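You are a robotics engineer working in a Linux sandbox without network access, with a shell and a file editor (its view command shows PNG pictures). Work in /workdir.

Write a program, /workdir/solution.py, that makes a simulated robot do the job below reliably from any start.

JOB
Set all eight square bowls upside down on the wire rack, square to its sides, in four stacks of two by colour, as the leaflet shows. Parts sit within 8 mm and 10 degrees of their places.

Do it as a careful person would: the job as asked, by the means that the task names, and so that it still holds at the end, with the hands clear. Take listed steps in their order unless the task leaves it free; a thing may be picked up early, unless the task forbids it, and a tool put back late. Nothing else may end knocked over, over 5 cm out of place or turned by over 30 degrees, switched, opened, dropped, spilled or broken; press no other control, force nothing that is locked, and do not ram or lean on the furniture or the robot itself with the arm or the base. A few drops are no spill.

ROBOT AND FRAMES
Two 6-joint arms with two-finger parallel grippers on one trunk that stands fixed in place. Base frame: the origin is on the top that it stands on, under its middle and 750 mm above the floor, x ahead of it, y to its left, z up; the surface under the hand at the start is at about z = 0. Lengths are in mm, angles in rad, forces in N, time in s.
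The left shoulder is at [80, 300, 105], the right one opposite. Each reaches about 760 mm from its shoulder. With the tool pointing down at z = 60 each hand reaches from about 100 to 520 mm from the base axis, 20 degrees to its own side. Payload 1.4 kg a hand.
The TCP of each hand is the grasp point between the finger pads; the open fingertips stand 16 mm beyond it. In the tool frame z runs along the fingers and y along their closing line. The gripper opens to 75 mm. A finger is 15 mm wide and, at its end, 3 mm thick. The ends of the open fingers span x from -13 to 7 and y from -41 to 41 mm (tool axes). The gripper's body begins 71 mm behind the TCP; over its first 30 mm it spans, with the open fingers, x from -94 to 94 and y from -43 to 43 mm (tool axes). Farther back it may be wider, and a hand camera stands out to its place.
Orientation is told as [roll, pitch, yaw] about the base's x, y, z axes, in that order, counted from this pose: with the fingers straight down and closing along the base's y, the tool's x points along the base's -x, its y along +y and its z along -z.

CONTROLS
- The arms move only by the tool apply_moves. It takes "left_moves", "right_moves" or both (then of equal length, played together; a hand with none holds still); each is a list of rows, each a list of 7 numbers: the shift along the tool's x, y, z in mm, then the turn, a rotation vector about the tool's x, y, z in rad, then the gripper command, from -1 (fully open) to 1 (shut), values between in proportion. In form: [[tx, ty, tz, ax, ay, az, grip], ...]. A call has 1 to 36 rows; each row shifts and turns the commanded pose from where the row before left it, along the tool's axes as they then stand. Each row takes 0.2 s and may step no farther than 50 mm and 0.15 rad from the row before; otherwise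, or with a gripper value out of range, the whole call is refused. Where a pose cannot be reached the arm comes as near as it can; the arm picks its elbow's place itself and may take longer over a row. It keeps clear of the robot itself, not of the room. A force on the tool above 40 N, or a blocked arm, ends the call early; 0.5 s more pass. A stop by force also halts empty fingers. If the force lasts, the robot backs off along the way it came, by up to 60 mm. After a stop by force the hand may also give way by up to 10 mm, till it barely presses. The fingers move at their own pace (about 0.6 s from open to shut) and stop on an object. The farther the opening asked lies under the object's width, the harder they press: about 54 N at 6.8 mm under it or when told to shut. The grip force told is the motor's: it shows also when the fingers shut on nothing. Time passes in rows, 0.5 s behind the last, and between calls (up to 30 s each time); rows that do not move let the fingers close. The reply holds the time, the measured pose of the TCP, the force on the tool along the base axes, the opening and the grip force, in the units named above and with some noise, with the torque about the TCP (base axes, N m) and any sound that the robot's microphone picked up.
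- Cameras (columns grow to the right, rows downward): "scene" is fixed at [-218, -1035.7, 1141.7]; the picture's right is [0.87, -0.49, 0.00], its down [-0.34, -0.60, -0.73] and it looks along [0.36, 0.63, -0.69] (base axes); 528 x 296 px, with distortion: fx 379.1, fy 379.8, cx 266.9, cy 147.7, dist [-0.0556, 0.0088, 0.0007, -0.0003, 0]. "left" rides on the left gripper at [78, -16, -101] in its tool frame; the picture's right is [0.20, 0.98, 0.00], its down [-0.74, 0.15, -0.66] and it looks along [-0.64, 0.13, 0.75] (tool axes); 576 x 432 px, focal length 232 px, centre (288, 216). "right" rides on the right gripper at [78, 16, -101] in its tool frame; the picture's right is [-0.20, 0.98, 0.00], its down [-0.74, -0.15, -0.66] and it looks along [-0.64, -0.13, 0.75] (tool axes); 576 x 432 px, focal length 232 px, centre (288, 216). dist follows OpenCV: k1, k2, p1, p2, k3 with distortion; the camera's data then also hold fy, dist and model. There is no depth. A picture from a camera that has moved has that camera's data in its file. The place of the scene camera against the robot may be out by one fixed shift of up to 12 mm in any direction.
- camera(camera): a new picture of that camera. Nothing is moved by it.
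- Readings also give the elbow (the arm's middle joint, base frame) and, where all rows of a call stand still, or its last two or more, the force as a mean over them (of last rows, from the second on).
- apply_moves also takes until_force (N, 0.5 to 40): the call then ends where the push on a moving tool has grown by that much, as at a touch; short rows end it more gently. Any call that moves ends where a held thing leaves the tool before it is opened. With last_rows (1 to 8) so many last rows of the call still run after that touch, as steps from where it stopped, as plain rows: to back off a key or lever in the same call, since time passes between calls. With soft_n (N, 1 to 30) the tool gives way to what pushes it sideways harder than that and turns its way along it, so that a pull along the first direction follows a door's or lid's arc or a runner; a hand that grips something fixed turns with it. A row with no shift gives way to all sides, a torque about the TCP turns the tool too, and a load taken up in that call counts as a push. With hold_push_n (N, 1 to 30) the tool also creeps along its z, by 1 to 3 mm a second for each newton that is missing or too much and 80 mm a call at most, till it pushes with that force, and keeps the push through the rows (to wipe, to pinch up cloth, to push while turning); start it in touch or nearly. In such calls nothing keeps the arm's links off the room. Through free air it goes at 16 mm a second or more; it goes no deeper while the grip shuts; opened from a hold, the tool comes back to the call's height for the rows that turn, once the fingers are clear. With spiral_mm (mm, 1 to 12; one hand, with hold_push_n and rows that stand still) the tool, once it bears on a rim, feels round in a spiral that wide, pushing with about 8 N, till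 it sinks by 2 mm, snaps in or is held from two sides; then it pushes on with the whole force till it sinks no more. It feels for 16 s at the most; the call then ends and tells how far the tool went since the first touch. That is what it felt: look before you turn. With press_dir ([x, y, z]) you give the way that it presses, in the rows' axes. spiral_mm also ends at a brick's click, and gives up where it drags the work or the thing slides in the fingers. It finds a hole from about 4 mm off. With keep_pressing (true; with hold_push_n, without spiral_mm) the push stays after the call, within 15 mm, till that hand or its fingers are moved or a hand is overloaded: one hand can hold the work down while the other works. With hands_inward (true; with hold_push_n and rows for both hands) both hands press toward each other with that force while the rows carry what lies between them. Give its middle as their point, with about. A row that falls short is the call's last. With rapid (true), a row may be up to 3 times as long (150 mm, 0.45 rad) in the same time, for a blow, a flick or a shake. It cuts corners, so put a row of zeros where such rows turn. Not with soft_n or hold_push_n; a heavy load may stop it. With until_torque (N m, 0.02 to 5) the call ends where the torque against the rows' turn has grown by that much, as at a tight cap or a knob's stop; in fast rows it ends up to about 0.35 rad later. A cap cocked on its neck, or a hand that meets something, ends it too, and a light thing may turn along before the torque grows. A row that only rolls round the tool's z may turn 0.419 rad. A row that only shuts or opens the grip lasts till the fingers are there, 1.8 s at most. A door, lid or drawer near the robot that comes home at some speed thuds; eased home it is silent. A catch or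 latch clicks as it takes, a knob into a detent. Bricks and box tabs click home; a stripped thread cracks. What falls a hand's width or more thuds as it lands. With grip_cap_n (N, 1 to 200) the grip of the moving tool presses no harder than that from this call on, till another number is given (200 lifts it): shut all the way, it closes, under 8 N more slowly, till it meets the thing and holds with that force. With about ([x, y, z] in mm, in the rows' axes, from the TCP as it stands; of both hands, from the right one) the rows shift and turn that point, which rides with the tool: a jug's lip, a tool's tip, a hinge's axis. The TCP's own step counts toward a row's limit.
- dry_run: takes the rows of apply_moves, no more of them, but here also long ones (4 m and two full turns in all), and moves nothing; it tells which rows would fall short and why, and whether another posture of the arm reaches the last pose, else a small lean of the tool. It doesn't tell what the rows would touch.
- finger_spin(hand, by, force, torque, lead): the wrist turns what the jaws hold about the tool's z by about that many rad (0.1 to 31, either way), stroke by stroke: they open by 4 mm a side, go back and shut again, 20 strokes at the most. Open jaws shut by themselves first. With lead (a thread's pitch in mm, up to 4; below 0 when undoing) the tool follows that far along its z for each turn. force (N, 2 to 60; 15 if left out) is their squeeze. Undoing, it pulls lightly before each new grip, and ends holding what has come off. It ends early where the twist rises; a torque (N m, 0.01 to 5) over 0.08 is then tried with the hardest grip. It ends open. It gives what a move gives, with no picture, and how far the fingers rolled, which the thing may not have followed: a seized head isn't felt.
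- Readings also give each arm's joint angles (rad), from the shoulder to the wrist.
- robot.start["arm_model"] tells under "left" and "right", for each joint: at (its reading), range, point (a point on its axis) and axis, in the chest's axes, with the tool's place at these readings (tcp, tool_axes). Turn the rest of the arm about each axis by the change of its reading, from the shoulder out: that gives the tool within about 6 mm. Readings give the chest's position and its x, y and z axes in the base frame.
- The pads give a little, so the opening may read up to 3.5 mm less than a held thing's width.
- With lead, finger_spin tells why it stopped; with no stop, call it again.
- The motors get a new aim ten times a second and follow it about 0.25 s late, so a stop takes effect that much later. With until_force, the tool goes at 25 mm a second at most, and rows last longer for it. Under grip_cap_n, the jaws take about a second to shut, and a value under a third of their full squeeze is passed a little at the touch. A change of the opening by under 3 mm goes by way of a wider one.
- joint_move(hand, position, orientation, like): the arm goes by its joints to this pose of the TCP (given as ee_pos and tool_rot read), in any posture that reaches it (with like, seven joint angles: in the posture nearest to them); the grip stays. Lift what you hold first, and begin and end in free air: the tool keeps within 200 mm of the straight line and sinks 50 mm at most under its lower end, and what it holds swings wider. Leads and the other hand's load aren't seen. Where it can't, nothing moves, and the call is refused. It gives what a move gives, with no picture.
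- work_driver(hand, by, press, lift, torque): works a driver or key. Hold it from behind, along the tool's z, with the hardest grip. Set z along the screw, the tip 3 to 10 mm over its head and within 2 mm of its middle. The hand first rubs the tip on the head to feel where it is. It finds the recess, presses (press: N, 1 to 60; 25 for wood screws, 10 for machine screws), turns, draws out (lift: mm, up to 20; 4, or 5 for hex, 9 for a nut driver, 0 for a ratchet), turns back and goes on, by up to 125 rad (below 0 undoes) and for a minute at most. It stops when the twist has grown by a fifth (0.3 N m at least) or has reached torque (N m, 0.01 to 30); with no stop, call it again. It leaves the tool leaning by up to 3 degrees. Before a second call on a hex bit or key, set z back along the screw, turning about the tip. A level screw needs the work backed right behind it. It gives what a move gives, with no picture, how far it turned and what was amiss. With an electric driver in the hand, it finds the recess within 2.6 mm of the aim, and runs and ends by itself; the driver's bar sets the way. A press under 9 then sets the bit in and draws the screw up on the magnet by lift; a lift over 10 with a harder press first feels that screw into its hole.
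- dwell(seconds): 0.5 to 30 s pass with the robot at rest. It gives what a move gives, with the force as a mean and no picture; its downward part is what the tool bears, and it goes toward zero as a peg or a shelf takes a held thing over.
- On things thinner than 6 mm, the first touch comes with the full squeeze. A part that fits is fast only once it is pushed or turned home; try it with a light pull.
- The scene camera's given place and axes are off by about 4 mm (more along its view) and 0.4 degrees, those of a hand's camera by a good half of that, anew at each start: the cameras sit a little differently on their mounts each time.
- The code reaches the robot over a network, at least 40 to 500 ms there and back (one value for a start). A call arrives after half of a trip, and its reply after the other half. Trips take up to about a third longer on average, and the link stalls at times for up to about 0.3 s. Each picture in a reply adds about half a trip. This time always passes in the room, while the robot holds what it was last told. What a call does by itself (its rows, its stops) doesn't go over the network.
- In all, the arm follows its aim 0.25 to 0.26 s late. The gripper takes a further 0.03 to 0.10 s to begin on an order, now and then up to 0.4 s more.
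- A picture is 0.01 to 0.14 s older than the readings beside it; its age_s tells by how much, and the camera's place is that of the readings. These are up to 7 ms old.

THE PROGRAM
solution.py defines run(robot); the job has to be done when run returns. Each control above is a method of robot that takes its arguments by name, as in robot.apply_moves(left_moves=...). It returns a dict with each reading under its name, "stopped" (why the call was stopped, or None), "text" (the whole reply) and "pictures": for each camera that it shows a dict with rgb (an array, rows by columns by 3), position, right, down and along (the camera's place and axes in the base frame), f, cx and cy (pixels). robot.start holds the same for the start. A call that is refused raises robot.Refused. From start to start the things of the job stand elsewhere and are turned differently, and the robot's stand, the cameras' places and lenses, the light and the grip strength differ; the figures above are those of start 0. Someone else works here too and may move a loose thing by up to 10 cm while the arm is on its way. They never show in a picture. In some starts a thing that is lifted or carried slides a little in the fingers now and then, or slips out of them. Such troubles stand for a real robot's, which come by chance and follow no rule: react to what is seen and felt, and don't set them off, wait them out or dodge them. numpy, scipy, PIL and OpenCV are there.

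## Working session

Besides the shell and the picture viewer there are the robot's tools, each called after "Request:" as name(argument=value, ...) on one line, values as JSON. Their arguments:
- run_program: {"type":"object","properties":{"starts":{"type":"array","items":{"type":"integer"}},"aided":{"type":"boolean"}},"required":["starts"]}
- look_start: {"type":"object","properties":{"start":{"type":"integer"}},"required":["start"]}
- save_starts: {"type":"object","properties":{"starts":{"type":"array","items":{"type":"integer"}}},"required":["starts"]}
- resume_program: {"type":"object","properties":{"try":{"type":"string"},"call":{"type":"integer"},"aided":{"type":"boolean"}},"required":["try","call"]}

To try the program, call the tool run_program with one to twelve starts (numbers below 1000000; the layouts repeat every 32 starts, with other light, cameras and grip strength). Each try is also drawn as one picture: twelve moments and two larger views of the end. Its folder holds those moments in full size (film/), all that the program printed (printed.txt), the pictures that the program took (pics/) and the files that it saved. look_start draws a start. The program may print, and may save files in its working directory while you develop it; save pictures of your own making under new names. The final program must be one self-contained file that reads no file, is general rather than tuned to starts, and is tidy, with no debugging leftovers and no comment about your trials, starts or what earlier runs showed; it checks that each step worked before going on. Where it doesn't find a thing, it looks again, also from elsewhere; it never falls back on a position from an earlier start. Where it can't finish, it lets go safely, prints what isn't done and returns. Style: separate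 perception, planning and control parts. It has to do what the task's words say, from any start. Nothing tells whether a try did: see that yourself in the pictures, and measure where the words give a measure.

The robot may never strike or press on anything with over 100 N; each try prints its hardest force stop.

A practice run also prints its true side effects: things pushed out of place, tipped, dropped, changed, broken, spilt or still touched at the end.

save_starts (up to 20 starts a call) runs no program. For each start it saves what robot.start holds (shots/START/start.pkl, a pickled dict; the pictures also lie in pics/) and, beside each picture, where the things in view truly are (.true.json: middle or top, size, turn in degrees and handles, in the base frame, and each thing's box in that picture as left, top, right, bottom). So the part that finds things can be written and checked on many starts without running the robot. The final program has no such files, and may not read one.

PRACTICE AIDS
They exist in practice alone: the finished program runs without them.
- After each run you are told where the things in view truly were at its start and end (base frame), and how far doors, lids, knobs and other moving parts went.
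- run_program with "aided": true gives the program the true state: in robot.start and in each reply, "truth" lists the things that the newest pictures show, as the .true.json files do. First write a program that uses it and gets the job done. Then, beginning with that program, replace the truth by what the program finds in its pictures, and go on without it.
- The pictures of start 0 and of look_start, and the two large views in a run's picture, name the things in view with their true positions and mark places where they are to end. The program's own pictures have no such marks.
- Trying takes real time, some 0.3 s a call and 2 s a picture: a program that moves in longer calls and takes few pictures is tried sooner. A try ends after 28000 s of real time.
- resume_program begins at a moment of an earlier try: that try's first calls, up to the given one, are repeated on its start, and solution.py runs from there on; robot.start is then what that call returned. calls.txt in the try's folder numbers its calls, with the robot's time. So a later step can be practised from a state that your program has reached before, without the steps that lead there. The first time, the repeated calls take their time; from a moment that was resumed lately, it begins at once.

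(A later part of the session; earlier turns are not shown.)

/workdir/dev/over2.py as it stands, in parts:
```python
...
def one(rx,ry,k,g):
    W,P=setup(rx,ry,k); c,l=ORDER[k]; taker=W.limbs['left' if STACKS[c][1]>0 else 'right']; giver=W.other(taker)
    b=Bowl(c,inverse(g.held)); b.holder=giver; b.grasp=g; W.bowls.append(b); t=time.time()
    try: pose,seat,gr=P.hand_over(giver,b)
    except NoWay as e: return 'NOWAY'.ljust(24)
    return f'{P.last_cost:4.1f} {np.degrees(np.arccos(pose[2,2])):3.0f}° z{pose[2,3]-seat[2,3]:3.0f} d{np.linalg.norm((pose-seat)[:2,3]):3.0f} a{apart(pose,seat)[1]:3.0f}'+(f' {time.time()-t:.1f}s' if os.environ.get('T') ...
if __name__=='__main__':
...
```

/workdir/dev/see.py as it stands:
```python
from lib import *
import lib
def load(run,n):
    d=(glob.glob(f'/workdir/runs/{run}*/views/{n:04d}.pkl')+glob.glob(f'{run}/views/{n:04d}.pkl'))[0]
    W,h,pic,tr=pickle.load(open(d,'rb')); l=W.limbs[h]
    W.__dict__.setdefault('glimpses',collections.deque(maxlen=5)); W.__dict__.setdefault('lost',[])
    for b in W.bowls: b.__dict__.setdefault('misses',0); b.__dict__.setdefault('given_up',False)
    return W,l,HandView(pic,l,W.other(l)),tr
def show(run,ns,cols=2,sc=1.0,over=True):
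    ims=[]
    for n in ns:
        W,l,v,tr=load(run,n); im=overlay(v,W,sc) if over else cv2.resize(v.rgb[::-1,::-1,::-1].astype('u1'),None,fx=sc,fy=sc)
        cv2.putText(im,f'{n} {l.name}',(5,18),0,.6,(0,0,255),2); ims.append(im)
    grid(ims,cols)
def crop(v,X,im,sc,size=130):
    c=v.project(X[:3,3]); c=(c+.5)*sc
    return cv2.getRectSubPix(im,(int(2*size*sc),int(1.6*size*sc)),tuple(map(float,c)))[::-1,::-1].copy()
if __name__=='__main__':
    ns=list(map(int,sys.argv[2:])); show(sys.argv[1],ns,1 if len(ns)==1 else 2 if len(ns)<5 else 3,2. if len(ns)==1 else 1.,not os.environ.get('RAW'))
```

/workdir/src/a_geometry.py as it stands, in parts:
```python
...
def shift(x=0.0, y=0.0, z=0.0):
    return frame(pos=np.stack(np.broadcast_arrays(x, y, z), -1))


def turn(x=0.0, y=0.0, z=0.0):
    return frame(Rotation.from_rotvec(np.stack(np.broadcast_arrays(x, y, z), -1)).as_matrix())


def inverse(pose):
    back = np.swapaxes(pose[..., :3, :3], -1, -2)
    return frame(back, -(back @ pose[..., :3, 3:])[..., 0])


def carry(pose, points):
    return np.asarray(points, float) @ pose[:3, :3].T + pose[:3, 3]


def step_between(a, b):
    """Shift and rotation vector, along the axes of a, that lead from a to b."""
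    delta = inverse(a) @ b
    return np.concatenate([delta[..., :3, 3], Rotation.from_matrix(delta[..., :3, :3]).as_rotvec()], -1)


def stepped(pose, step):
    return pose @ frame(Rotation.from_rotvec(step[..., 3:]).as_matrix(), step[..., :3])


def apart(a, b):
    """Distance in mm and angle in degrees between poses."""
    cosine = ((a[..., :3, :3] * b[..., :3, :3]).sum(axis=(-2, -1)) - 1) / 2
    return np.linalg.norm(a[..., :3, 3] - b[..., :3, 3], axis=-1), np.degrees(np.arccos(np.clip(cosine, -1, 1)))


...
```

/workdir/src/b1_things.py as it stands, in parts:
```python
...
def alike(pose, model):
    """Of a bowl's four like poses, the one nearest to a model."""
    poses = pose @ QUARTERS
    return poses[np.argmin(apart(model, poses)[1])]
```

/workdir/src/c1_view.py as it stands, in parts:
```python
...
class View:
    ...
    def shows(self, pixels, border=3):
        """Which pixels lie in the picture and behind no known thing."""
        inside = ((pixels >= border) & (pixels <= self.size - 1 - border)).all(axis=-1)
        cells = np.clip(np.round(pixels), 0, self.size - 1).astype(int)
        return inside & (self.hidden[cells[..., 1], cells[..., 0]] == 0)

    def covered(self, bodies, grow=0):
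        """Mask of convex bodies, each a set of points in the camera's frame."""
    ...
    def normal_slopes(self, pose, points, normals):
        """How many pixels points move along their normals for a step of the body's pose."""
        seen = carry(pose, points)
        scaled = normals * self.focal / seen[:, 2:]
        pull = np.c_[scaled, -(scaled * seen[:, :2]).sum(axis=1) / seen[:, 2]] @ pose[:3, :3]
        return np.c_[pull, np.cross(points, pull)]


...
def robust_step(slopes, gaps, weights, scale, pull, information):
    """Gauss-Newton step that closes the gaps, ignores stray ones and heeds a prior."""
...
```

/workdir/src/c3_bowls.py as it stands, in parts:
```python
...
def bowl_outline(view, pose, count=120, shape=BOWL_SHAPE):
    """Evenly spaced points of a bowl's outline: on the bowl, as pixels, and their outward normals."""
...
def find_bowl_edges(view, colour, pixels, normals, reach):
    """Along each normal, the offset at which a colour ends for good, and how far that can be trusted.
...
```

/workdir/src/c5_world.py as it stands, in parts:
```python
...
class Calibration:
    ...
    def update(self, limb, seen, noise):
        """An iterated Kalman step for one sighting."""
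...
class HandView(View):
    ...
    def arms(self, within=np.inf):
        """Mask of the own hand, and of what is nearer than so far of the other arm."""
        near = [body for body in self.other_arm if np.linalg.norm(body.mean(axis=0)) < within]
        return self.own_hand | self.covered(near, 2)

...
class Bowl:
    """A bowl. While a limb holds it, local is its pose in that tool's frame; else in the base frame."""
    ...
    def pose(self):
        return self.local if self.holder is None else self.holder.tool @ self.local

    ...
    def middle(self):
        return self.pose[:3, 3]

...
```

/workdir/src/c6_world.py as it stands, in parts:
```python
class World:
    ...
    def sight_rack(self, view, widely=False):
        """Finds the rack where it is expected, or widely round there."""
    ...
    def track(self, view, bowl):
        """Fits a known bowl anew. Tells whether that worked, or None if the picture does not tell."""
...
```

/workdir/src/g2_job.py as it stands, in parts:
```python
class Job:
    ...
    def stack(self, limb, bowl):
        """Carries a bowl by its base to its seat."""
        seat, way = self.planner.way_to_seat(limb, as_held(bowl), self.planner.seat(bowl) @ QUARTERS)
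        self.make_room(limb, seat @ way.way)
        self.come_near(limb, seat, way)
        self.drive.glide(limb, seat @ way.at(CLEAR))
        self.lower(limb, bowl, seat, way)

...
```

View /workdir/runs/035_start13/film.png

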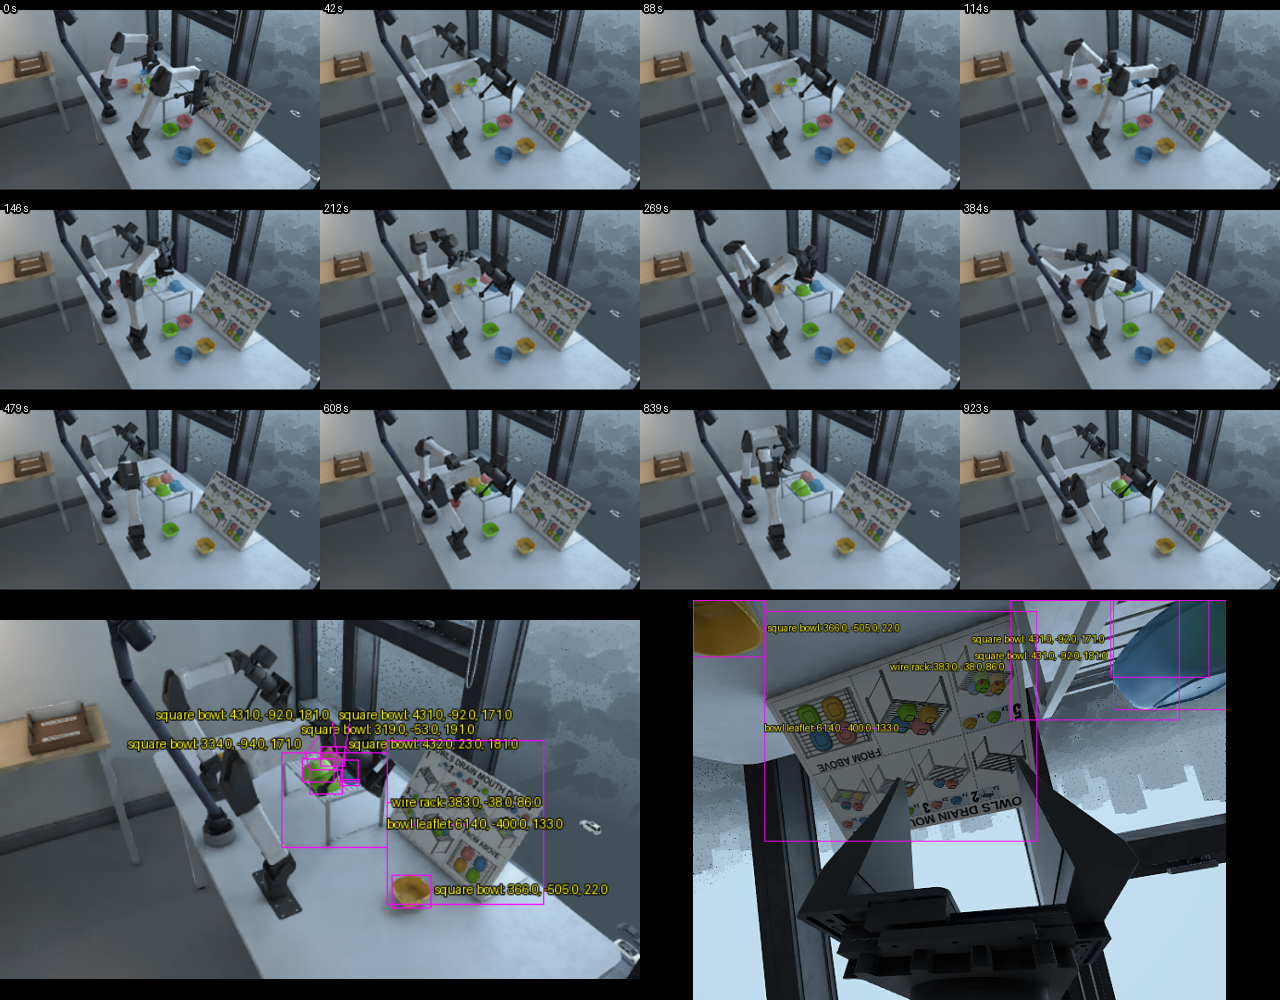

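```bash
cd /workdir/dev; python see.py 035_start13 394 416 418 422 427 453; python - <<'E'
from see import *
for n in (394,):
    W,l,v,tr=load('035_start13',n)
    for t in tr: print({k:t[k] for k in t if k!='box'})
E
```

```text
{'name': 'square bowl', 'centre': [337.0, 32.0, 171.0], 'size': [94.0, 94.0, 44.0], 'yaw': -179.0, 'tilt': 180, 'foot_top_z': [149.0, 193.0]}
{'name': 'square bowl', 'centre': [366.0, -505.0, 22.0], 'size': [94.0, 94.0, 44.0], 'yaw': 87.0, 'tilt': 0, 'foot_top_z': [0.0, 44.0]}
{'name': 'square bowl', 'centre': [432.0, 23.0, 181.0], 'size': [94.0, 94.0, 44.0], 'yaw': -2.0, 'tilt': 180, 'foot_top_z': [159.0, 203.0]}
{'name': 'square bowl', 'centre': [432.0, 23.0, 171.0], 'size': [94.0, 94.0, 44.0], 'yaw': 88.0, 'tilt': 180, 'foot_top_z': [149.0, 193.0]}
{'name': 'square bowl', 'centre': [334.0, -94.0, 171.0], 'size': [94.0, 94.0, 44.0], 'yaw': 0.0, 'tilt': 180, 'foot_top_z': [149.0, 193.0]}
{'name': 'square bowl', 'centre': [319.0, -53.0, 191.0], 'size': [94.0, 94.0, 44.0], 'yaw': -157.0, 'tilt': 149, 'foot_top_z': [147.0, 236.0]}
{'name': 'square bowl', 'centre': [431.0, -92.0, 171.0], 'size': [94.0, 94.0, 44.0], 'yaw': 2.0, 'tilt': 180, 'foot_top_z': [149.0, 193.0]}
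{'name': 'square bowl', 'centre': [431.0, -92.0, 181.0], 'size': [94.0, 94.0, 44.0], 'yaw': 92.0, 'tilt': 180, 'foot_top_z': [159.0, 203.0]}
{'name': 'wire rack', 'centre': [383.0, -38.0, 86.0], 'size': [330.0, 211.0, 171.0], 'yaw': -90.0, 'tilt': 0, 'foot_top_z': [0.0, 171.0]}
```

View /tmp/a.png

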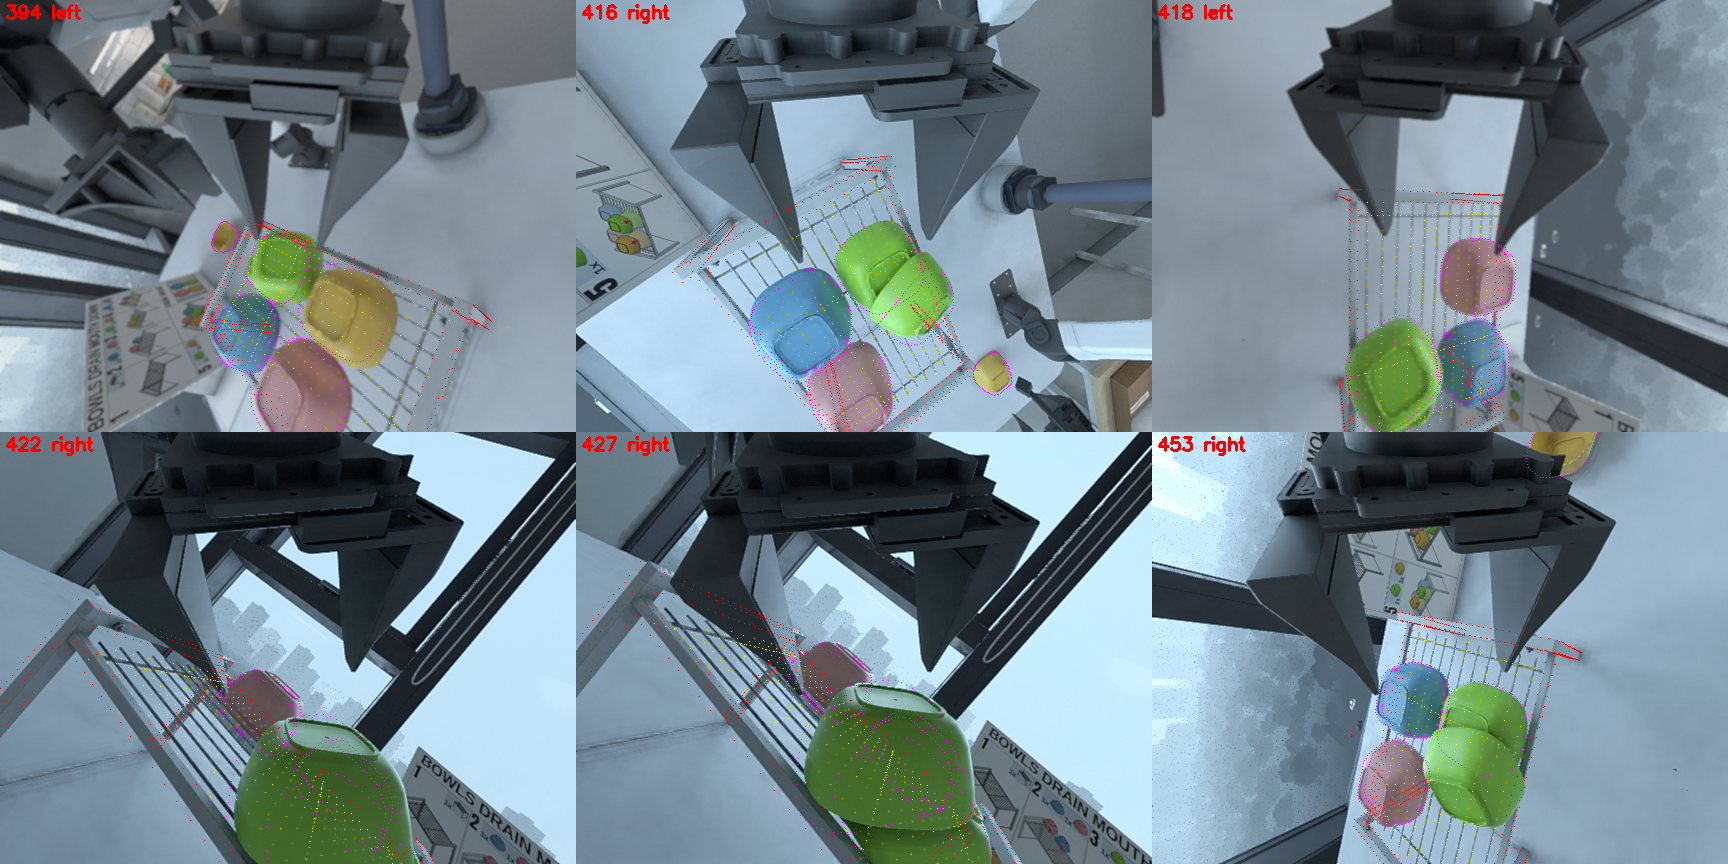

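```bash
cd /workdir/dev
ls -d ../runs/*/views | wc -l; du -sh ../runs; df -h /workdir | tail -1
cat > tumb_cases.py <<'E'
from lib import *
import lib
out=[]
for d in sorted(glob.glob('/workdir/runs/0[23]*/views')):
    seq=[]
    for f in sorted(glob.glob(d+'/*.pkl')):
        try: W,h,pic,tr=pickle.load(open(f,'rb'))
        except Exception as e: break
        held=any(b.holder is not None for b in W.bowls)
        for t in tr or []:
            if 'square' in t['name'] and 7<t['tilt']<173 and not held: seq.append((int(f[-8:-4]),tuple(t['centre']),t['tilt']))
    g=collections.defaultdict(list)
    for n,c,t in seq: g[c,t].append(n)
    for k,v in g.items():
        if len(v)>=2: print(d.split('/')[-2],k,v)
E
python tumb_cases.py
```

```text
44
3.7G	../runs
/dev/vda        252G  5.3G   76G   7% /
021_start3 ((289.0, 49.0, 269.0), 111) [145, 147]
035_start13 ((319.0, -53.0, 191.0), 149) [392, 394, 399, 401]
035_start8 ((430.0, 26.0, 185.0), 171) [320, 322, 327, 332, 335, 337, 341, 343]
035_start9 ((336.0, -81.0, 197.0), 160) [436, 439, 443, 446]
```

```bash
cd /workdir; cp -r src old/src_v5; cat dev/lib.py | head -60; cat src/c4_rack.py | sed -n 60,107p; cat dev/sub.py
```

```text
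import glob, pickle, json, sys, time, os
for _f in sorted(glob.glob(os.environ.get('SRC','/workdir/src')+'/*.py')):
    exec(compile(open(_f).read(), _f, 'exec'), globals())
np.set_printoptions(precision=3, suppress=True, linewidth=170)
def shot(i): return pickle.load(open(f'/workdir/shots/{i}/start.pkl','rb'))
def truth(i): return json.load(open(f'/workdir/shots/{i}/pics/000_scene.true.json'))['things']
def deg(v): return np.round(np.asarray(v)*[1,1,1,57.3,57.3,57.3],1)
def grid(ims,cols,out='/tmp/a.png'):
    ims=list(ims)
    while len(ims)%cols: ims.append(np.zeros_like(ims[0]))
    cv2.imwrite(out,np.vstack([np.hstack(ims[i:i+cols]) for i in range(0,len(ims),cols)]))
def overlay(view,world,sc=1.0,mask=False,flip=True):
    im=cv2.resize((255*(view.rgb[...,::-1].clip(0,255)/255)**.8).astype('u1'),None,fx=sc,fy=sc,interpolation=cv2.INTER_CUBIC)
    def dot(q,c):
        if abs(q).max()<2000: cv2.circle(im,tuple(np.round((q+.5)*sc-.5).astype(int)),1 if sc>2 else 0,c,-1)
    if mask:
        m=cv2.resize(view.hidden,None,fx=sc,fy=sc,interpolation=cv2.INTER_NEAREST); im[(m>0)&(cv2.erode(m,np.ones((3,3)))==0)]=(255,255,0)
    if world.rack is not None:
        X=inverse(view.pose)@world.rack
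        for a,c,r in rack_lines(inverse(X)[:3,3]):
            p=carry(X,np.linspace(a,c,30)); p=p[p[:,2]>20]
            for q in view.project(p): dot(q,(0,0,255) if r==0 else (0,255,255))
    for b in world.bowls:
        X=inverse(view.pose)@b.pose
        if X[2,3]>55:
            for q in bowl_outline(view,X,80)[1]: dot(q,(255,0,255))
    return im[::-1,::-1].copy() if flip else im
        table = ndimage.gaussian_filter1d(ndimage.maximum_filter1d(profiles, 2 * int(blur) + 1, axis=1), blur, axis=1)
        table[:, [0, -1]] = 0
        cells = np.clip((2 * steps @ slopes.T + middle + 0.5).astype(np.int32), 0, 2 * middle)
        scores = table.ravel()[cells + rows].sum(axis=1) - 0.3 * (((steps - pull) @ information) * (steps - pull)).sum(1)
        elite = steps[np.argsort(-scores)[:count // 12]]
        steps = np.resize(elite, (count, 6)) + jitter(4 * information + stiffness / (0.35 * blur) ** 2)
        steps[:len(elite)] = elite
    return elite[0]


def fit_rack(view, guess, guess_doubt, reaches):
    """Moves a guessed rack until its wires and bars lie on lines of the picture."""
    pose, information = guess, np.linalg.inv(guess_doubt)
    for reach in reaches:
        points, normals, profiles = rack_profiles(view, pose, reach)
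        if len(points) < 12:
            return Fit(guess, guess_doubt, 0.0, 0.0)
        blurs = np.geomspace(min(reach / 4, 5), 1, 6 + reach // 3)
        profiles[np.abs(points[:, 2] - WIRE_HEIGHT) < 0.01] *= 0.5
        pose = stepped(pose, anneal(view.normal_slopes(pose, points, normals), profiles,
                                    step_between(pose, guess), information, blurs, 150 * reach))
    for reach in (3, 2, 2):
        points, normals, profiles = rack_profiles(view, pose, reach)
        if len(points) < 12:
            return Fit(guess, guess_doubt, 0.0, 0.0)
        peaks = np.maximum(profiles - 0.6 * profiles.max(axis=1, keepdims=True), 1e-6)
        gaps = peaks @ np.arange(-reach, reach + 0.1, 0.5) / peaks.sum(axis=1)
        weights = np.clip(profiles.max(axis=1) / 0.2, 0, 1) ** 2
        step, normal = robust_step(view.normal_slopes(pose, points, normals), gaps, weights, 1.2,
                                   step_between(pose, guess), information)
        pose = stepped(pose, step)
    wires = np.abs(points[:, 2] - WIRE_HEIGHT) < 0.01
    peaks = profiles[:, 2 * reach - 1:2 * reach + 2].mean(axis=1)
    scores = [peaks[group].sum() / (group.sum() + 15) for group in (wires, ~wires)]
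    return Fit(pose, np.linalg.inv(normal), len(points) / 300, 0.25 * scores[0] + 0.75 * scores[1])


def find_rack(view, guesses, guess_doubt, reaches):
    """The best fit from several guesses. The wires look alike, so it is tried some wires farther on, too."""
    best = max((fit_rack(view, guess, guess_doubt, reaches) for guess in guesses), key=lambda fit: fit.matched)
    loose = guess_doubt + doubt((20, 5, 0), 0)
    for _ in range(3):
        rivals = [fit_rack(view, best.pose @ shift(x=k * WIRE_PITCH), loose, (10,)) for k in (-3, -2, -1, 1, 2, 3)]
        rivals = [fit for fit in rivals if fit.matched > best.matched and apart(fit.pose, best.pose)[0] > 8]
        if not rivals:
            break
        best = max(rivals, key=lambda fit: fit.matched)
    return best
def sub(f,a,b):
    f='/workdir/'+f; s=open(f).read(); assert s.count(a)==1,(f,a,s.count(a)); open(f,'w').write(s.replace(a,b))
def between(f,a,b,new):
    f='/workdir/'+f; s=open(f).read(); i=s.index(a); j=s.index(b,i) if b else len(s); open(f,'w').write(s[:i]+new+s[j:])
```

```bash
cd /workdir/dev; cat > joint.py <<'E'
from see import *
def fit_joint(views, colour, guess, guess_doubt, shape=BOWL_SHAPE, stages=(1,.66,.43,.28,.19,.125,.125,0,0),count=120):
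    information, pose = np.linalg.inv(guess_doubt), guess
    for share in stages:
        rows, found, seen = [], [], []
        for view in views:
            own = inverse(view.pose) @ pose
            reach = max(round(share * np.clip(24 * view.focal[0] / np.linalg.norm(own[:3, 3]), 6, 24)), 3) if share else 2
            points, pixels, normals = bowl_outline(view, own, count, shape)
            gaps, trust = find_bowl_edges(view, colour, pixels, normals, reach)
            noise = max(0.7, reach / 3.0)
            rows.append(np.c_[view.normal_slopes(own, points, normals) / noise, gaps / noise, 0.5 * trust])
            seen.append(view.shows(pixels + 4 * normals) & view.shows(pixels - 4 * normals))
            found.append(seen[-1] & (trust > 0.4) & (np.abs(gaps) < 1.5))
        rows = np.vstack(rows)
        step, normal = robust_step(rows[:, :6], rows[:, 6], rows[:, 7], 1.5, step_between(pose, guess), information)
        pose = stepped(pose, step)
    return Fit(pose, np.linalg.inv(normal), np.mean(seen), np.sum(found) / max(np.sum(seen), 1))
def views_of(run,ns):
    out=[]
    for n in ns:
        W,l,v,tr=load(run,n); ok=W.sight_rack(v); out.append(v)
    return W,out
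def tilt(p): return np.degrees(np.arccos(p[2,2]))
def mask(W,v,b,others):
    v.hidden=v.arms(np.linalg.norm(v.own(b.middle))+15)
    for o in others:
        if o.colour==b.colour or np.linalg.norm(v.own(o.middle))<np.linalg.norm(v.own(b.middle)): v.hidden|=v.covered([v.own(o.body)],2)
if __name__=='__main__':
  for run,sets,col,true in (('035_start13',[(392,394),(416,418),(416,418,422),(416,418,431,433),(431,433,442,444),(453,455,458,460,462)],'green',(319,-53,191,149)),
                          ('035_start9',[(436,439),(436,439,443)],'yellow',(336,-81,197,160)),('035_start8',[(320,322),(335,337),(320,322,335,337)],'pink',(430,26,185,171))):
    for ns in sets:
        W,vs=views_of(run,ns); W,_,_,tr=load(run,ns[-1]) if 0 else (W,0,0,0)
        b=Bowl(col,shift(*true[:3])@shift(5,-6,4)); others=[o for o in W.bowls if np.linalg.norm(o.middle-true[:3])>25 or (o.colour==col and o.middle[2]<176)]
        for v in vs: mask(W,v,b,others)
        t=time.time(); fs=[fit_joint(vs,col,b.pose@T,W.TUMBLED,count=60) for T in W.TUMBLES]; fs.sort(key=lambda f:-f.matched)
        print(run,ns,f'{time.time()-t:.1f}s',[(round(f.matched,2),round(f.seen,2),(f.pose[:3,3]-true[:3]).round().astype(int).tolist(),round(tilt(f.pose)),round(float(apart(alike(f.pose,fs[0].pose),fs[0].pose)[1]))) for f in fs[:4]].__repr__().replace('np.float64',''))
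E
python joint.py
```

```text
035_start13 (392, 394) 0.4s [((0.92), (0.41), [-2, 1, -1], 146, 0), ((0.9), (0.41), [-1, 1, -1], 149, 4), ((0.89), (0.39), [-1, 1, -2], 149, 4), ((0.89), (0.39), [6, -9, -22], 34, 164)]
035_start13 (416, 418) 0.4s [((1.0), (0.57), [-1, 2, -1], 150, 0), ((1.0), (0.56), [-1, 2, -1], 150, 1), ((1.0), (0.57), [-1, 2, -1], 150, 0), ((1.0), (0.57), [-1, 2, -1], 151, 1)]
035_start13 (416, 418, 422) 0.6s [((0.93), (0.58), [-1, 1, 0], 151, 0), ((0.93), (0.58), [-1, 1, 0], 150, 2), ((0.9), (0.58), [-1, 1, 0], 151, 0), ((0.88), (0.58), [-1, 1, -1], 151, 1)]
035_start13 (416, 418, 431, 433) 0.8s [((1.0), (0.53), [-1, 1, -1], 151, 0), ((1.0), (0.53), [-1, 1, -1], 151, 0), ((1.0), (0.53), [-1, 1, -1], 151, 0), ((1.0), (0.53), [-1, 1, -1], 151, 0)]
035_start13 (431, 433, 442, 444) 0.8s [((1.0), (0.52), [-1, 1, -1], 151, 0), ((1.0), (0.52), [-1, 1, -1], 151, 0), ((1.0), (0.52), [-1, 1, -1], 151, 0), ((1.0), (0.52), [-1, 1, -1], 151, 0)]
035_start13 (453, 455, 458, 460, 462) 1.0s [((0.99), (0.62), [-1, 1, -1], 148, 0), ((0.99), (0.62), [-1, 1, -1], 148, 0), ((0.99), (0.62), [-1, 1, -1], 148, 0), ((0.99), (0.62), [-1, 1, -1], 148, 0)]
035_start9 (436, 439) 0.4s [((0.93), (0.79), [1, -2, 3], 160, 0), ((0.93), (0.79), [1, -2, 3], 160, 0), ((0.93), (0.79), [1, -2, 3], 160, 0), ((0.92), (0.79), [1, -2, 3], 160, 0)]
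035_start9 (436, 439, 443) 0.6s [((0.87), (0.79), [1, -2, 0], 159, 0), ((0.87), (0.79), [1, -2, 1], 159, 0), ((0.87), (0.79), [1, -2, 0], 159, 0), ((0.87), (0.79), [1, -2, 0], 159, 0)]
035_start8 (320, 322) 0.4s [((0.66), (0.8), [15, -2, -1], 171, 0), ((0.65), (0.77), [20, 3, -23], 67, 106), ((0.65), (0.8), [15, -2, -1], 171, 1), ((0.63), (0.74), [9, -1, -24], 35, 141)]
035_start8 (335, 337) 0.4s [((0.93), (0.12), [14, -4, 0], 174, 0), ((0.9), (0.17), [15, -6, 2], 164, 11), ((0.89), (0.23), [17, 4, -3], 163, 25), ((0.87), (0.25), [15, 3, -2], 164, 25)]
035_start8 (320, 322, 335, 337) 0.8s [((0.91), (0.13), [1, -18, -7], 116, 0), ((0.9), (0.12), [6, 14, -10], 109, 137), ((0.9), (0.12), [13, -2, 0], 176, 67), ((0.88), (0.11), [0, -21, -5], 114, 6)]
```

```bash
cd /workdir/dev; cat why.py; awk '($1>=150 && $1<=165)||($1>=200 && $1<=220)' ../runs/035_start13/trace.txt | grep -E "trk|PRINT" | cut -c1-190; grep -h "inhand" ../runs/035_start*/trace.txt | grep -E "m 0\.[0-7]|None" | cut -c1-170
```

```text
from see import *
def why(run,n,colour,sc=2.2):
    W,l,v,tr=load(run,n); b=max([b for b in W.bowls if b.colour==colour and not any(W.covers(u,b) for u in W.bowls)],key=lambda b:(b.holder is not None)*(os.environ.get('HELD') is not None)*999-np.linalg.norm(v.own(b.middle))+300*W.on_rack(b)*(os.environ.get('TABLE') is None))
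    inner=W.nested_under(b); sh=BOWL_SHAPE if inner is None else PAIR_SHAPE; fit=W.fit(v,b,doubt(3,2),[inner],sh)
    im=cv2.resize((255*(v.rgb[...,::-1].clip(0,255)/255)**.8).astype('u1'),None,fx=sc,fy=sc,interpolation=cv2.INTER_CUBIC)
    lk=cv2.cvtColor(cv2.resize((v.likeness(colour).clip(0,1)*255).astype('u1'),None,fx=sc,fy=sc),cv2.COLOR_GRAY2BGR)
    _,px,nr=bowl_outline(v,fit.pose,shape=sh); g,t=find_bowl_edges(v,colour,px,nr,2); seen=v.shows(px+4*nr)&v.shows(px-4*nr)
    for p,gg,tt,s in zip(px,g,t,seen):
        for i in (im,lk): cv2.circle(i,tuple(np.round((p+.5)*sc-.5).astype(int)),1,(255,255,0) if not s else (0,255,0) if tt>.4 and abs(gg)<1.5 else (0,0,255),-1)
    size=232*62/fit.pose[2,3]; o=[cv2.resize(crop(v,fit.pose,i,sc,size),(380,304)) for i in (im,lk)]
    cv2.putText(o[0],f'{run[-6:]} {n} {fit.matched:.2f}',(5,18),0,.6,(0,0,255),2); return np.hstack(o)
if __name__=='__main__':
    grid([why(a.split(':')[0],int(a.split(':')[1]),a.split(':')[2]) for a in sys.argv[1:]],2)
155  315.7   trk left yellow True m 0.79 s 1.00 n2 est [-43.3  60.7 219.3] tilt 109 err [ 5.7 -0.3 -0.7] ttilt 106 ('inhand', [7.4, 2.0, 0.1, 4.3, 0.2, 2.4], 'w', 2.2)
158  318.5   trk left yellow True m 0.82 s 0.87 n2 est [-42.6  61.9 219. ] tilt 110 err [ 6.4  0.9 -2. ] ttilt 106 ('inhand', [9.7, 2.7, -2.0, 3.1, 1.3, -1.7], 'w', 2.2)
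164  329.0   trk left yellow True m 0.88 s 0.93 n2 est [-56.1  62.9 193.1] tilt 168 err [ 0.9  0.9 -3.9] ttilt 175 ('inhand', [-3.5, -3.0, -1.6, -12.3, -10.5, -5.5], 'w', 72.8)
164  329.0 PRINT the yellow bowl has slid in the fingers
200  401.5   trk right yellow True m 0.96 s 0.85 n1 est [-47.8  57.7 270.6] tilt 108 err [ 0.2 -0.3  1.6] ttilt 108 ('inhand', [-1.7, -0.3, -0.2, 1.9, 0.2, 1.9], 'w', 2.3)
205  410.1   trk left yellow True m 0.76 s 1.00 n2 est [-43.6  59.  222.8] tilt 109 err [ 4.4 -1.  -0.2] ttilt 109 ('inhand', [3.0, 1.4, -3.0, 3.2, -3.4, 2.8], 'w', 2.3)
207  412.0   trk left yellow True m 0.78 s 0.88 n2 est [-43.1  58.9 222.9] tilt 111 err [ 4.9 -1.1 -0.1] ttilt 109 ('inhand', [5.3, 1.6, -3.1, 1.8, -0.3, -2.3], 'w', 2.3)
213  422.2   trk left yellow True m 0.75 s 0.94 n2 est [-53.9  63.4 189.9] tilt 168 err [ 0.1  0.4 -6.1] ttilt 177 ('inhand', [-3.4, -3.1, -3.9, -11.8, -11.0, -6.4], 'w', 73.1)
213  422.2 PRINT the yellow bowl has slid in the fingers
215  424.3   trk left yellow True m 0.88 s 0.93 n1 est [-51.6  61.8 228.2] tilt 173 err [ 0.4  0.8 -4.8] ttilt 175 ('inhand', [-3.6, -3.1, -3.3, -13.5, -11.1, -6.9], 'w', 73.1)
219  435.8   trk left yellow True m 0.93 s 0.92 n1 est [-48.4  64.4 217.9] tilt 172 err [-0.4  2.4  0.9] ttilt 171 ('inhand', [-4.3, -1.3, 3.7, -5.2, -2.5, -1.3], 'w', 72.8)
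255  533.2   trk right blue None m 0.65 s 0.60 n2 est [ 48.2 -53.  214. ] tilt 179 err [-2.8  0.   2. ] ttilt 177 ('inhand', [0.0, 0.0, 0.0, 0.0, 0.0, 0.0], 'w', 71.8)
153  292.8   trk left yellow True m 0.74 s 0.78 n2 est [-57.2  61.6 221.8] tilt 106 err [ 1.8 -1.4  0.8] ttilt 107 ('inhand', [-1.9, -0.6, -2.9, 0.6, -0.7, 2.7], 'w', 2.5
176  376.2   trk left yellow True m 0.76 s 1.00 n2 est [-50.4  60.1 221.7] tilt 110 err [ 1.6 -0.9  0.7] ttilt 108 ('inhand', [3.3, -0.2, -1.2, 3.1, -2.3, -0.1], 'w', 2.3
236  488.1   trk right blue True m 0.78 s 0.61 n2 est [ 49.2 -55.4 211.2] tilt 180 err [-0.8  0.6  0.2] ttilt 178 ('inhand', [-2.5, -0.6, -1.8, -1.3, -1.1, -0.1], 'w', 71
155  315.7   trk left yellow True m 0.79 s 1.00 n2 est [-43.3  60.7 219.3] tilt 109 err [ 5.7 -0.3 -0.7] ttilt 106 ('inhand', [7.4, 2.0, 0.1, 4.3, 0.2, 2.4], 'w', 2.2)
191  385.8   trk left yellow True m 0.78 s 1.00 n2 est [-42.6  60.8 217.1] tilt 108 err [ 4.4 -1.2 -0.9] ttilt 107 ('inhand', [5.1, 2.3, -2.5, 3.6, -4.3, 2.3], 'w', 2.3)
205  410.1   trk left yellow True m 0.76 s 1.00 n2 est [-43.6  59.  222.8] tilt 109 err [ 4.4 -1.  -0.2] ttilt 109 ('inhand', [3.0, 1.4, -3.0, 3.2, -3.4, 2.8], 'w', 2.3)
207  412.0   trk left yellow True m 0.78 s 0.88 n2 est [-43.1  58.9 222.9] tilt 111 err [ 4.9 -1.1 -0.1] ttilt 109 ('inhand', [5.3, 1.6, -3.1, 1.8, -0.3, -2.3], 'w', 2.3)
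213  422.2   trk left yellow True m 0.75 s 0.94 n2 est [-53.9  63.4 189.9] tilt 168 err [ 0.1  0.4 -6.1] ttilt 177 ('inhand', [-3.4, -3.1, -3.9, -11.8, -11.0, -6.4], 'w',
279  548.0   trk right blue True m 0.71 s 0.60 n2 est [ 44.1 -50.  204.9] tilt 179 err [ 1.1  1.  -0.1] ttilt 179 ('inhand', [-4.5, -0.6, 3.4, -0.5, 0.7, 0.3], 'w', 73.1)
 53  117.2   trk right blue None m 0.69 s 0.92 n2 est [ 51.7 -55.9 202.6] tilt 179 err [-0.3 -0.9  1.6] ttilt 178 ('inhand', [0.0, 0.0, 0.0, 0.0, 0.0, 0.0], 'w', 72.8)
217  401.6   trk right blue None m 0.59 s 0.61 n2 est [ 49.1 -55.5 212.8] tilt 179 err [ 0.1 -0.5  2.8] ttilt 178 ('inhand', [0.0, 0.0, 0.0, 0.0, 0.0, 0.0], 'w', 72.1)
261  480.8   trk left pink True m 0.79 s 0.81 n2 est [ 30.7  79.2 277.4] tilt 126 err [-2.3  1.2  2.4] ttilt 126 ('inhand', [-5.0, 0.7, -3.0, 1.8, 2.4, 2.2], 'w', 2.6)
265  483.9   trk left pink None m 0.70 s 0.82 n2 est [ 30.7  78.9 277.1] tilt 126 err [-2.3  0.9  2.1] ttilt 126 ('inhand', [-5.0, 0.7, -3.0, 1.8, 2.4, 2.2], 'w', 2.6)
277  502.5   trk left pink True m 0.76 s 0.82 n2 est [ 41.3  78.6 272.8] tilt 122 err [-1.7  0.6  1.8] ttilt 122 ('inhand', [-3.8, 1.5, -2.7, 1.9, 4.3, 1.5], 'w', 2.6)
281  505.9   trk left pink True m 0.76 s 0.83 n2 est [ 41.1  78.3 273. ] tilt 121 err [-1.9  0.3  2. ] ttilt 122 ('inhand', [-4.8, 0.2, -2.5, 2.0, 4.5, 2.9], 'w', 2.6)
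269  418.6   trk right yellow None m 0.69 s 0.82 n2 est [-46.9  66.5 272.8] tilt 112 err [21.1 -2.5 13.8] ttilt 94 ('inhand', [1.0, -2.2, -3.1, -0.3, -0.3, 2.2], 'w', 3.1
272  424.7   trk right yellow True m 0.70 s 0.82 n2 est [-71.8  60.  258.6] tilt 94 err [-5.8 -8.   0.6] ttilt 89 ('inhand', [-2.9, -1.7, 11.4, -6.9, -26.7, -2.8], 'w', 3
273  424.7   trk right yellow True m 0.73 s 0.82 n2 est [-71.8  59.8 257.7] tilt 94 err [-5.8 -8.2 -0.3] ttilt 89 ('inhand', [-1.0, -0.9, 10.7, -8.3, -27.5, -5.6], 'w', 3
275  428.8   trk right yellow True m 0.73 s 0.82 n2 est [-51.6  61.6 271.1] tilt 103 err [ -0.6 -10.4   1.1] ttilt 108 ('inhand', [-0.4, -1.4, 10.4, -8.9, -27.6, -6.2], '
232  475.9   trk right blue True m 0.79 s 0.61 n2 est [ 48.2 -57.  208. ] tilt 179 err [ 0.2 -0.  -1. ] ttilt 178 ('inhand', [-0.3, 0.1, -1.3, 0.8, -1.0, 1.0], 'w', 73.1)
```

```bash
cd /workdir/dev; HELD=1 python why.py 035_start13:155:yellow 035_start13:164:yellow 035_start13:213:yellow 035_start3:53:blue 035_start3:217:blue 035_start3:261:pink 035_start10:255:blue 035_start6:269:yellow
```

```text
(no output)
```

View /tmp/a.png

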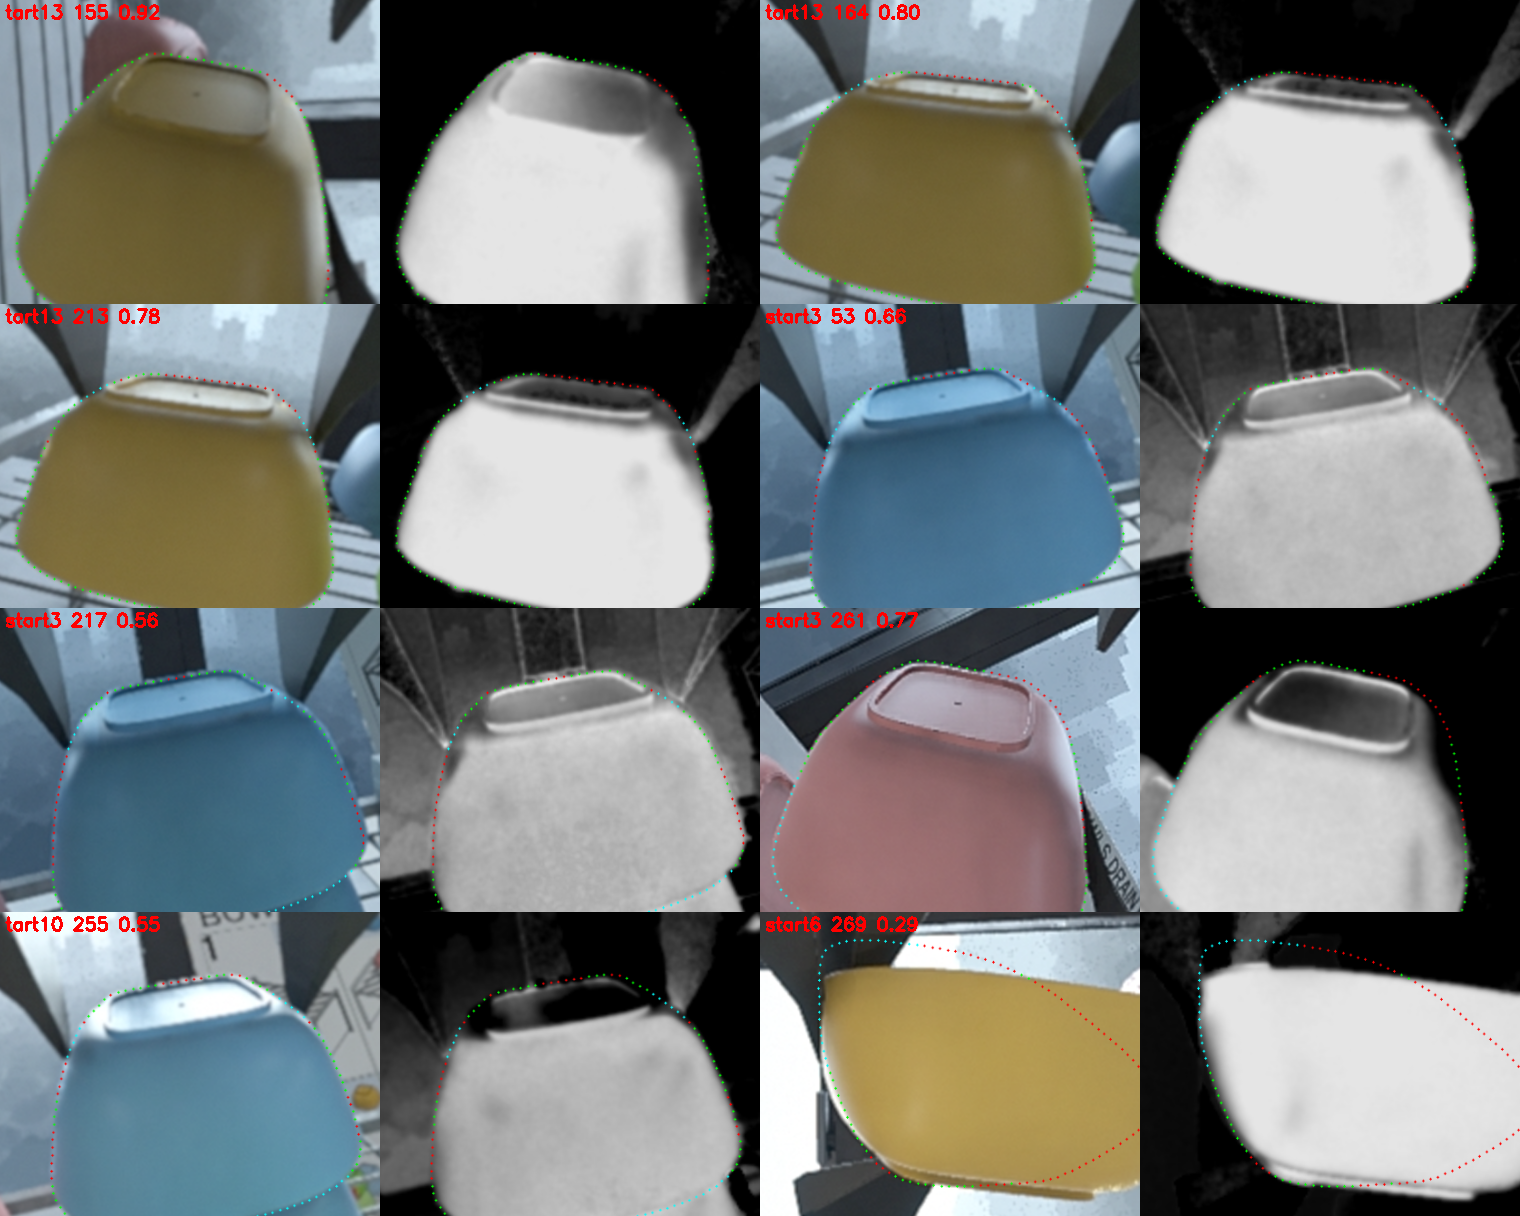

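```bash
cd /workdir/dev; cat > close_set.py <<'E'
"""cache of close views of held bowls with truth"""
from see import *
import re
items=[]
for d in sorted(glob.glob('/workdir/runs/035_*')+glob.glob('/workdir/runs/029_*')+glob.glob('/workdir/runs/022_*')):
    run=d.split('/')[-1]; R=None; L={}
    for l in open(d+'/trace.txt'):
        m=re.match(r'\s*(\d+)\s+[\d.]+\s+trk (\w+) (\w+) .*inhand',l)
        if m: L[int(m[1])]=m[3]
    for f in sorted(glob.glob(d+'/views/*.pkl')):
        n=int(f[-8:-4]); W,h,pic,tr=pickle.load(open(f,'rb'))
        rk=[t for t in tr or [] if 'rack' in t['name']]
        if rk: R=shift(*rk[0]['centre'][:2])@turn(z=np.radians(rk[0]['yaw']+90))
        if n not in L or not tr or R is None: continue
        b=[b for b in W.bowls if b.holder is not None]
        if not b: continue
        b=b[0]; p=carry(inverse(W.rack),b.middle)
        ts=[t for t in tr if 'square' in t['name']]
        if not ts: continue
        t=min(ts,key=lambda t:np.linalg.norm(carry(inverse(R),t['centre'])-p)); c=carry(inverse(R),t['centre'])
        if np.linalg.norm(c-p)>35 or p[2]<150: continue
        kind='other' if b.holder.name!=h else 'base' if b.grasp.by_base else 'pinch'
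        items.append((run,n,kind,c,t['tilt']))
pickle.dump(items,open('/tmp/close.pkl','wb')); print(collections.Counter(i[2] for i in items))
E
python close_set.py
cat > close_eval.py <<'E'
from see import *
import lib
def evaluate(variants,kinds=('other','base','pinch'),runs=('035','029')):
    items=[i for i in pickle.load(open('/tmp/close.pkl','rb')) if i[2] in kinds and i[0][:3] in runs]; res={k:[] for k in variants}
    for run,n,kind,c,tilt in items:
        W,l,v,tr=load(run,n); b=[b for b in W.bowls if b.holder is not None][0]; loc=b.local
        for name,setup in variants.items():
            setup(); b.local=loc; ok=W.track(v,b); p=inverse(W.rack)@b.pose
            res[name].append((*(p[:3,3]-c),np.degrees(np.arccos(p[2,2]))-tilt,bool(ok)))
    for kind in kinds:
        m=np.array([i[2]==kind for i in items])
        for name,r in res.items():
            r=np.array(r)[m]; e=np.linalg.norm(r[:,:3],axis=1); t=np.abs(r[:,3])
            print(f'{kind:6s}{name:12s} n {len(r)} ok {r[:,4].mean():.2f} med {np.median(e):.2f} p90 {np.percentile(e,90):.2f} top',np.sort(e)[-5:].round(1),f'tilt p90 {np.percentile(t,90):.1f}',np.sort(t)[-4:].round(1))
    return items,res
E
cat > t1.py <<'E'
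from close_eval import *
P=dict(neg=1,wide=24,sharp=0)
def fit_bowl2(view, colour, guess, guess_doubt, shape=BOWL_SHAPE):
    information = np.linalg.inv(guess_doubt)
    pose, widest = guess, np.clip(24 * view.focal[0] / np.linalg.norm(guess[:3, 3]), 6, P['wide'] if np.trace(guess_doubt[:3,:3])<300 else 24)
    for reach in np.r_[np.geomspace(widest, 3, 6).round(), 3, 2, 2]:
        points, pixels, normals = bowl_outline(view, pose, shape=shape)
        gaps, trust = find_bowl_edges(view, colour, pixels, normals, reach)
        noise = max(0.7, reach / 3.0)
        w=trust*np.where((gaps<-1)&(reach>4),P['neg'],1)
        step, normal = robust_step(view.normal_slopes(pose, points, normals), gaps, w * 0.5 / noise ** 2,
                                   1.5 * noise, step_between(pose, guess), information)
        pose = stepped(pose, step)
    seen = view.shows(pixels + 4 * normals) & view.shows(pixels - 4 * normals)
    matched = (seen & (trust > 0.4) & (np.abs(gaps) < 1.5)).sum() / max(seen.sum(), 1)
    return Fit(pose, np.linalg.inv(normal), seen.mean(), matched)
lib.fit_bowl=fit_bowl2
V={f'n{n} w{w}':(lambda n=n,w=w:P.update(neg=n,wide=w)) for n,w in ((1,24),(.3,24),(.1,24),(1,10),(.3,10),(.1,10))}
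evaluate(V)
E
time python t1.py
```

```text
Counter({'other': 304, 'pinch': 182, 'base': 121})
other n1 w24       n 228 ok 1.00 med 2.97 p90 4.36 top [5.5 5.7 5.8 5.9 6.8] tilt p90 1.7 [2.3 2.7 3.7 3.8]
other n0.3 w24     n 228 ok 1.00 med 2.99 p90 4.29 top [5.1 5.5 5.6 5.7 5.9] tilt p90 1.6 [2.3 2.7 2.9 3.6]
other n0.1 w24     n 228 ok 1.00 med 3.04 p90 4.30 top [5.1 5.3 5.4 5.5 5.9] tilt p90 1.6 [2.4 2.8 3.2 3.6]
other n1 w10       n 228 ok 1.00 med 2.96 p90 4.29 top [5.6 5.7 6.  6.3 6.8] tilt p90 1.6 [3.1 3.7 3.8 3.8]
other n0.3 w10     n 228 ok 1.00 med 3.02 p90 4.33 top [5.1 5.4 5.5 5.6 6. ] tilt p90 1.6 [2.2 2.3 3.1 3.6]
other n0.1 w10     n 228 ok 1.00 med 3.02 p90 4.26 top [5.4 5.4 5.6 5.7 5.9] tilt p90 1.6 [3.  3.1 3.2 3.2]
base  n1 w24       n 81 ok 0.96 med 1.86 p90 3.07 top [4.5 4.9 5.9 6.1 8.9] tilt p90 1.5 [ 6.8  7.   9.3 10.1]
base  n0.3 w24     n 81 ok 0.98 med 1.71 p90 2.95 top [3.4 4.5 4.7 5.9 8.6] tilt p90 1.4 [ 2.3  4.7  6.9 10.6]
base  n0.1 w24     n 81 ok 0.96 med 1.76 p90 2.95 top [3.4 4.5 4.8 5.9 8.7] tilt p90 1.5 [ 2.3  2.7  7.  10.5]
base  n1 w10       n 81 ok 0.96 med 1.79 p90 2.96 top [4.1 4.5 4.9 6.  8.9] tilt p90 1.5 [ 3.2  6.8  6.9 10.1]
base  n0.3 w10     n 81 ok 0.98 med 1.79 p90 2.93 top [3.4 4.5 4.9 5.9 8.6] tilt p90 1.5 [ 2.1  4.7  7.  10.6]
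base  n0.1 w10     n 81 ok 0.96 med 1.80 p90 2.95 top [3.4 4.5 4.9 5.9 8.7] tilt p90 1.5 [ 2.7  3.2  7.  10.5]
pinch n1 w24       n 138 ok 0.99 med 2.76 p90 4.68 top [ 9.9 10.  10.4 12.7 25.3] tilt p90 1.3 [ 4.6  4.6  5.2 18.1]
pinch n0.3 w24     n 138 ok 0.99 med 2.80 p90 4.77 top [10.2 10.5 10.5 12.7 25.3] tilt p90 1.4 [ 4.6  4.6  5.2 18.1]
pinch n0.1 w24     n 138 ok 0.99 med 2.77 p90 4.76 top [10.5 10.5 12.7 23.4 25.3] tilt p90 1.5 [ 4.6  5.2 18.1 21.5]
pinch n1 w10       n 138 ok 0.99 med 2.79 p90 4.77 top [10.  10.5 12.7 23.4 25.3] tilt p90 1.5 [ 4.6  5.2 18.1 21.5]
pinch n0.3 w10     n 138 ok 0.99 med 2.78 p90 4.76 top [10.5 10.5 12.7 23.4 25.3] tilt p90 1.4 [ 4.6  5.2 18.1 21.5]
pinch n0.1 w10     n 138 ok 0.99 med 2.80 p90 4.76 top [10.5 10.5 12.7 23.4 25.3] tilt p90 1.4 [ 4.6  5.2 18.1 21.5]
real	0m34.537s
user	0m34.254s
sys	0m0.330s
```

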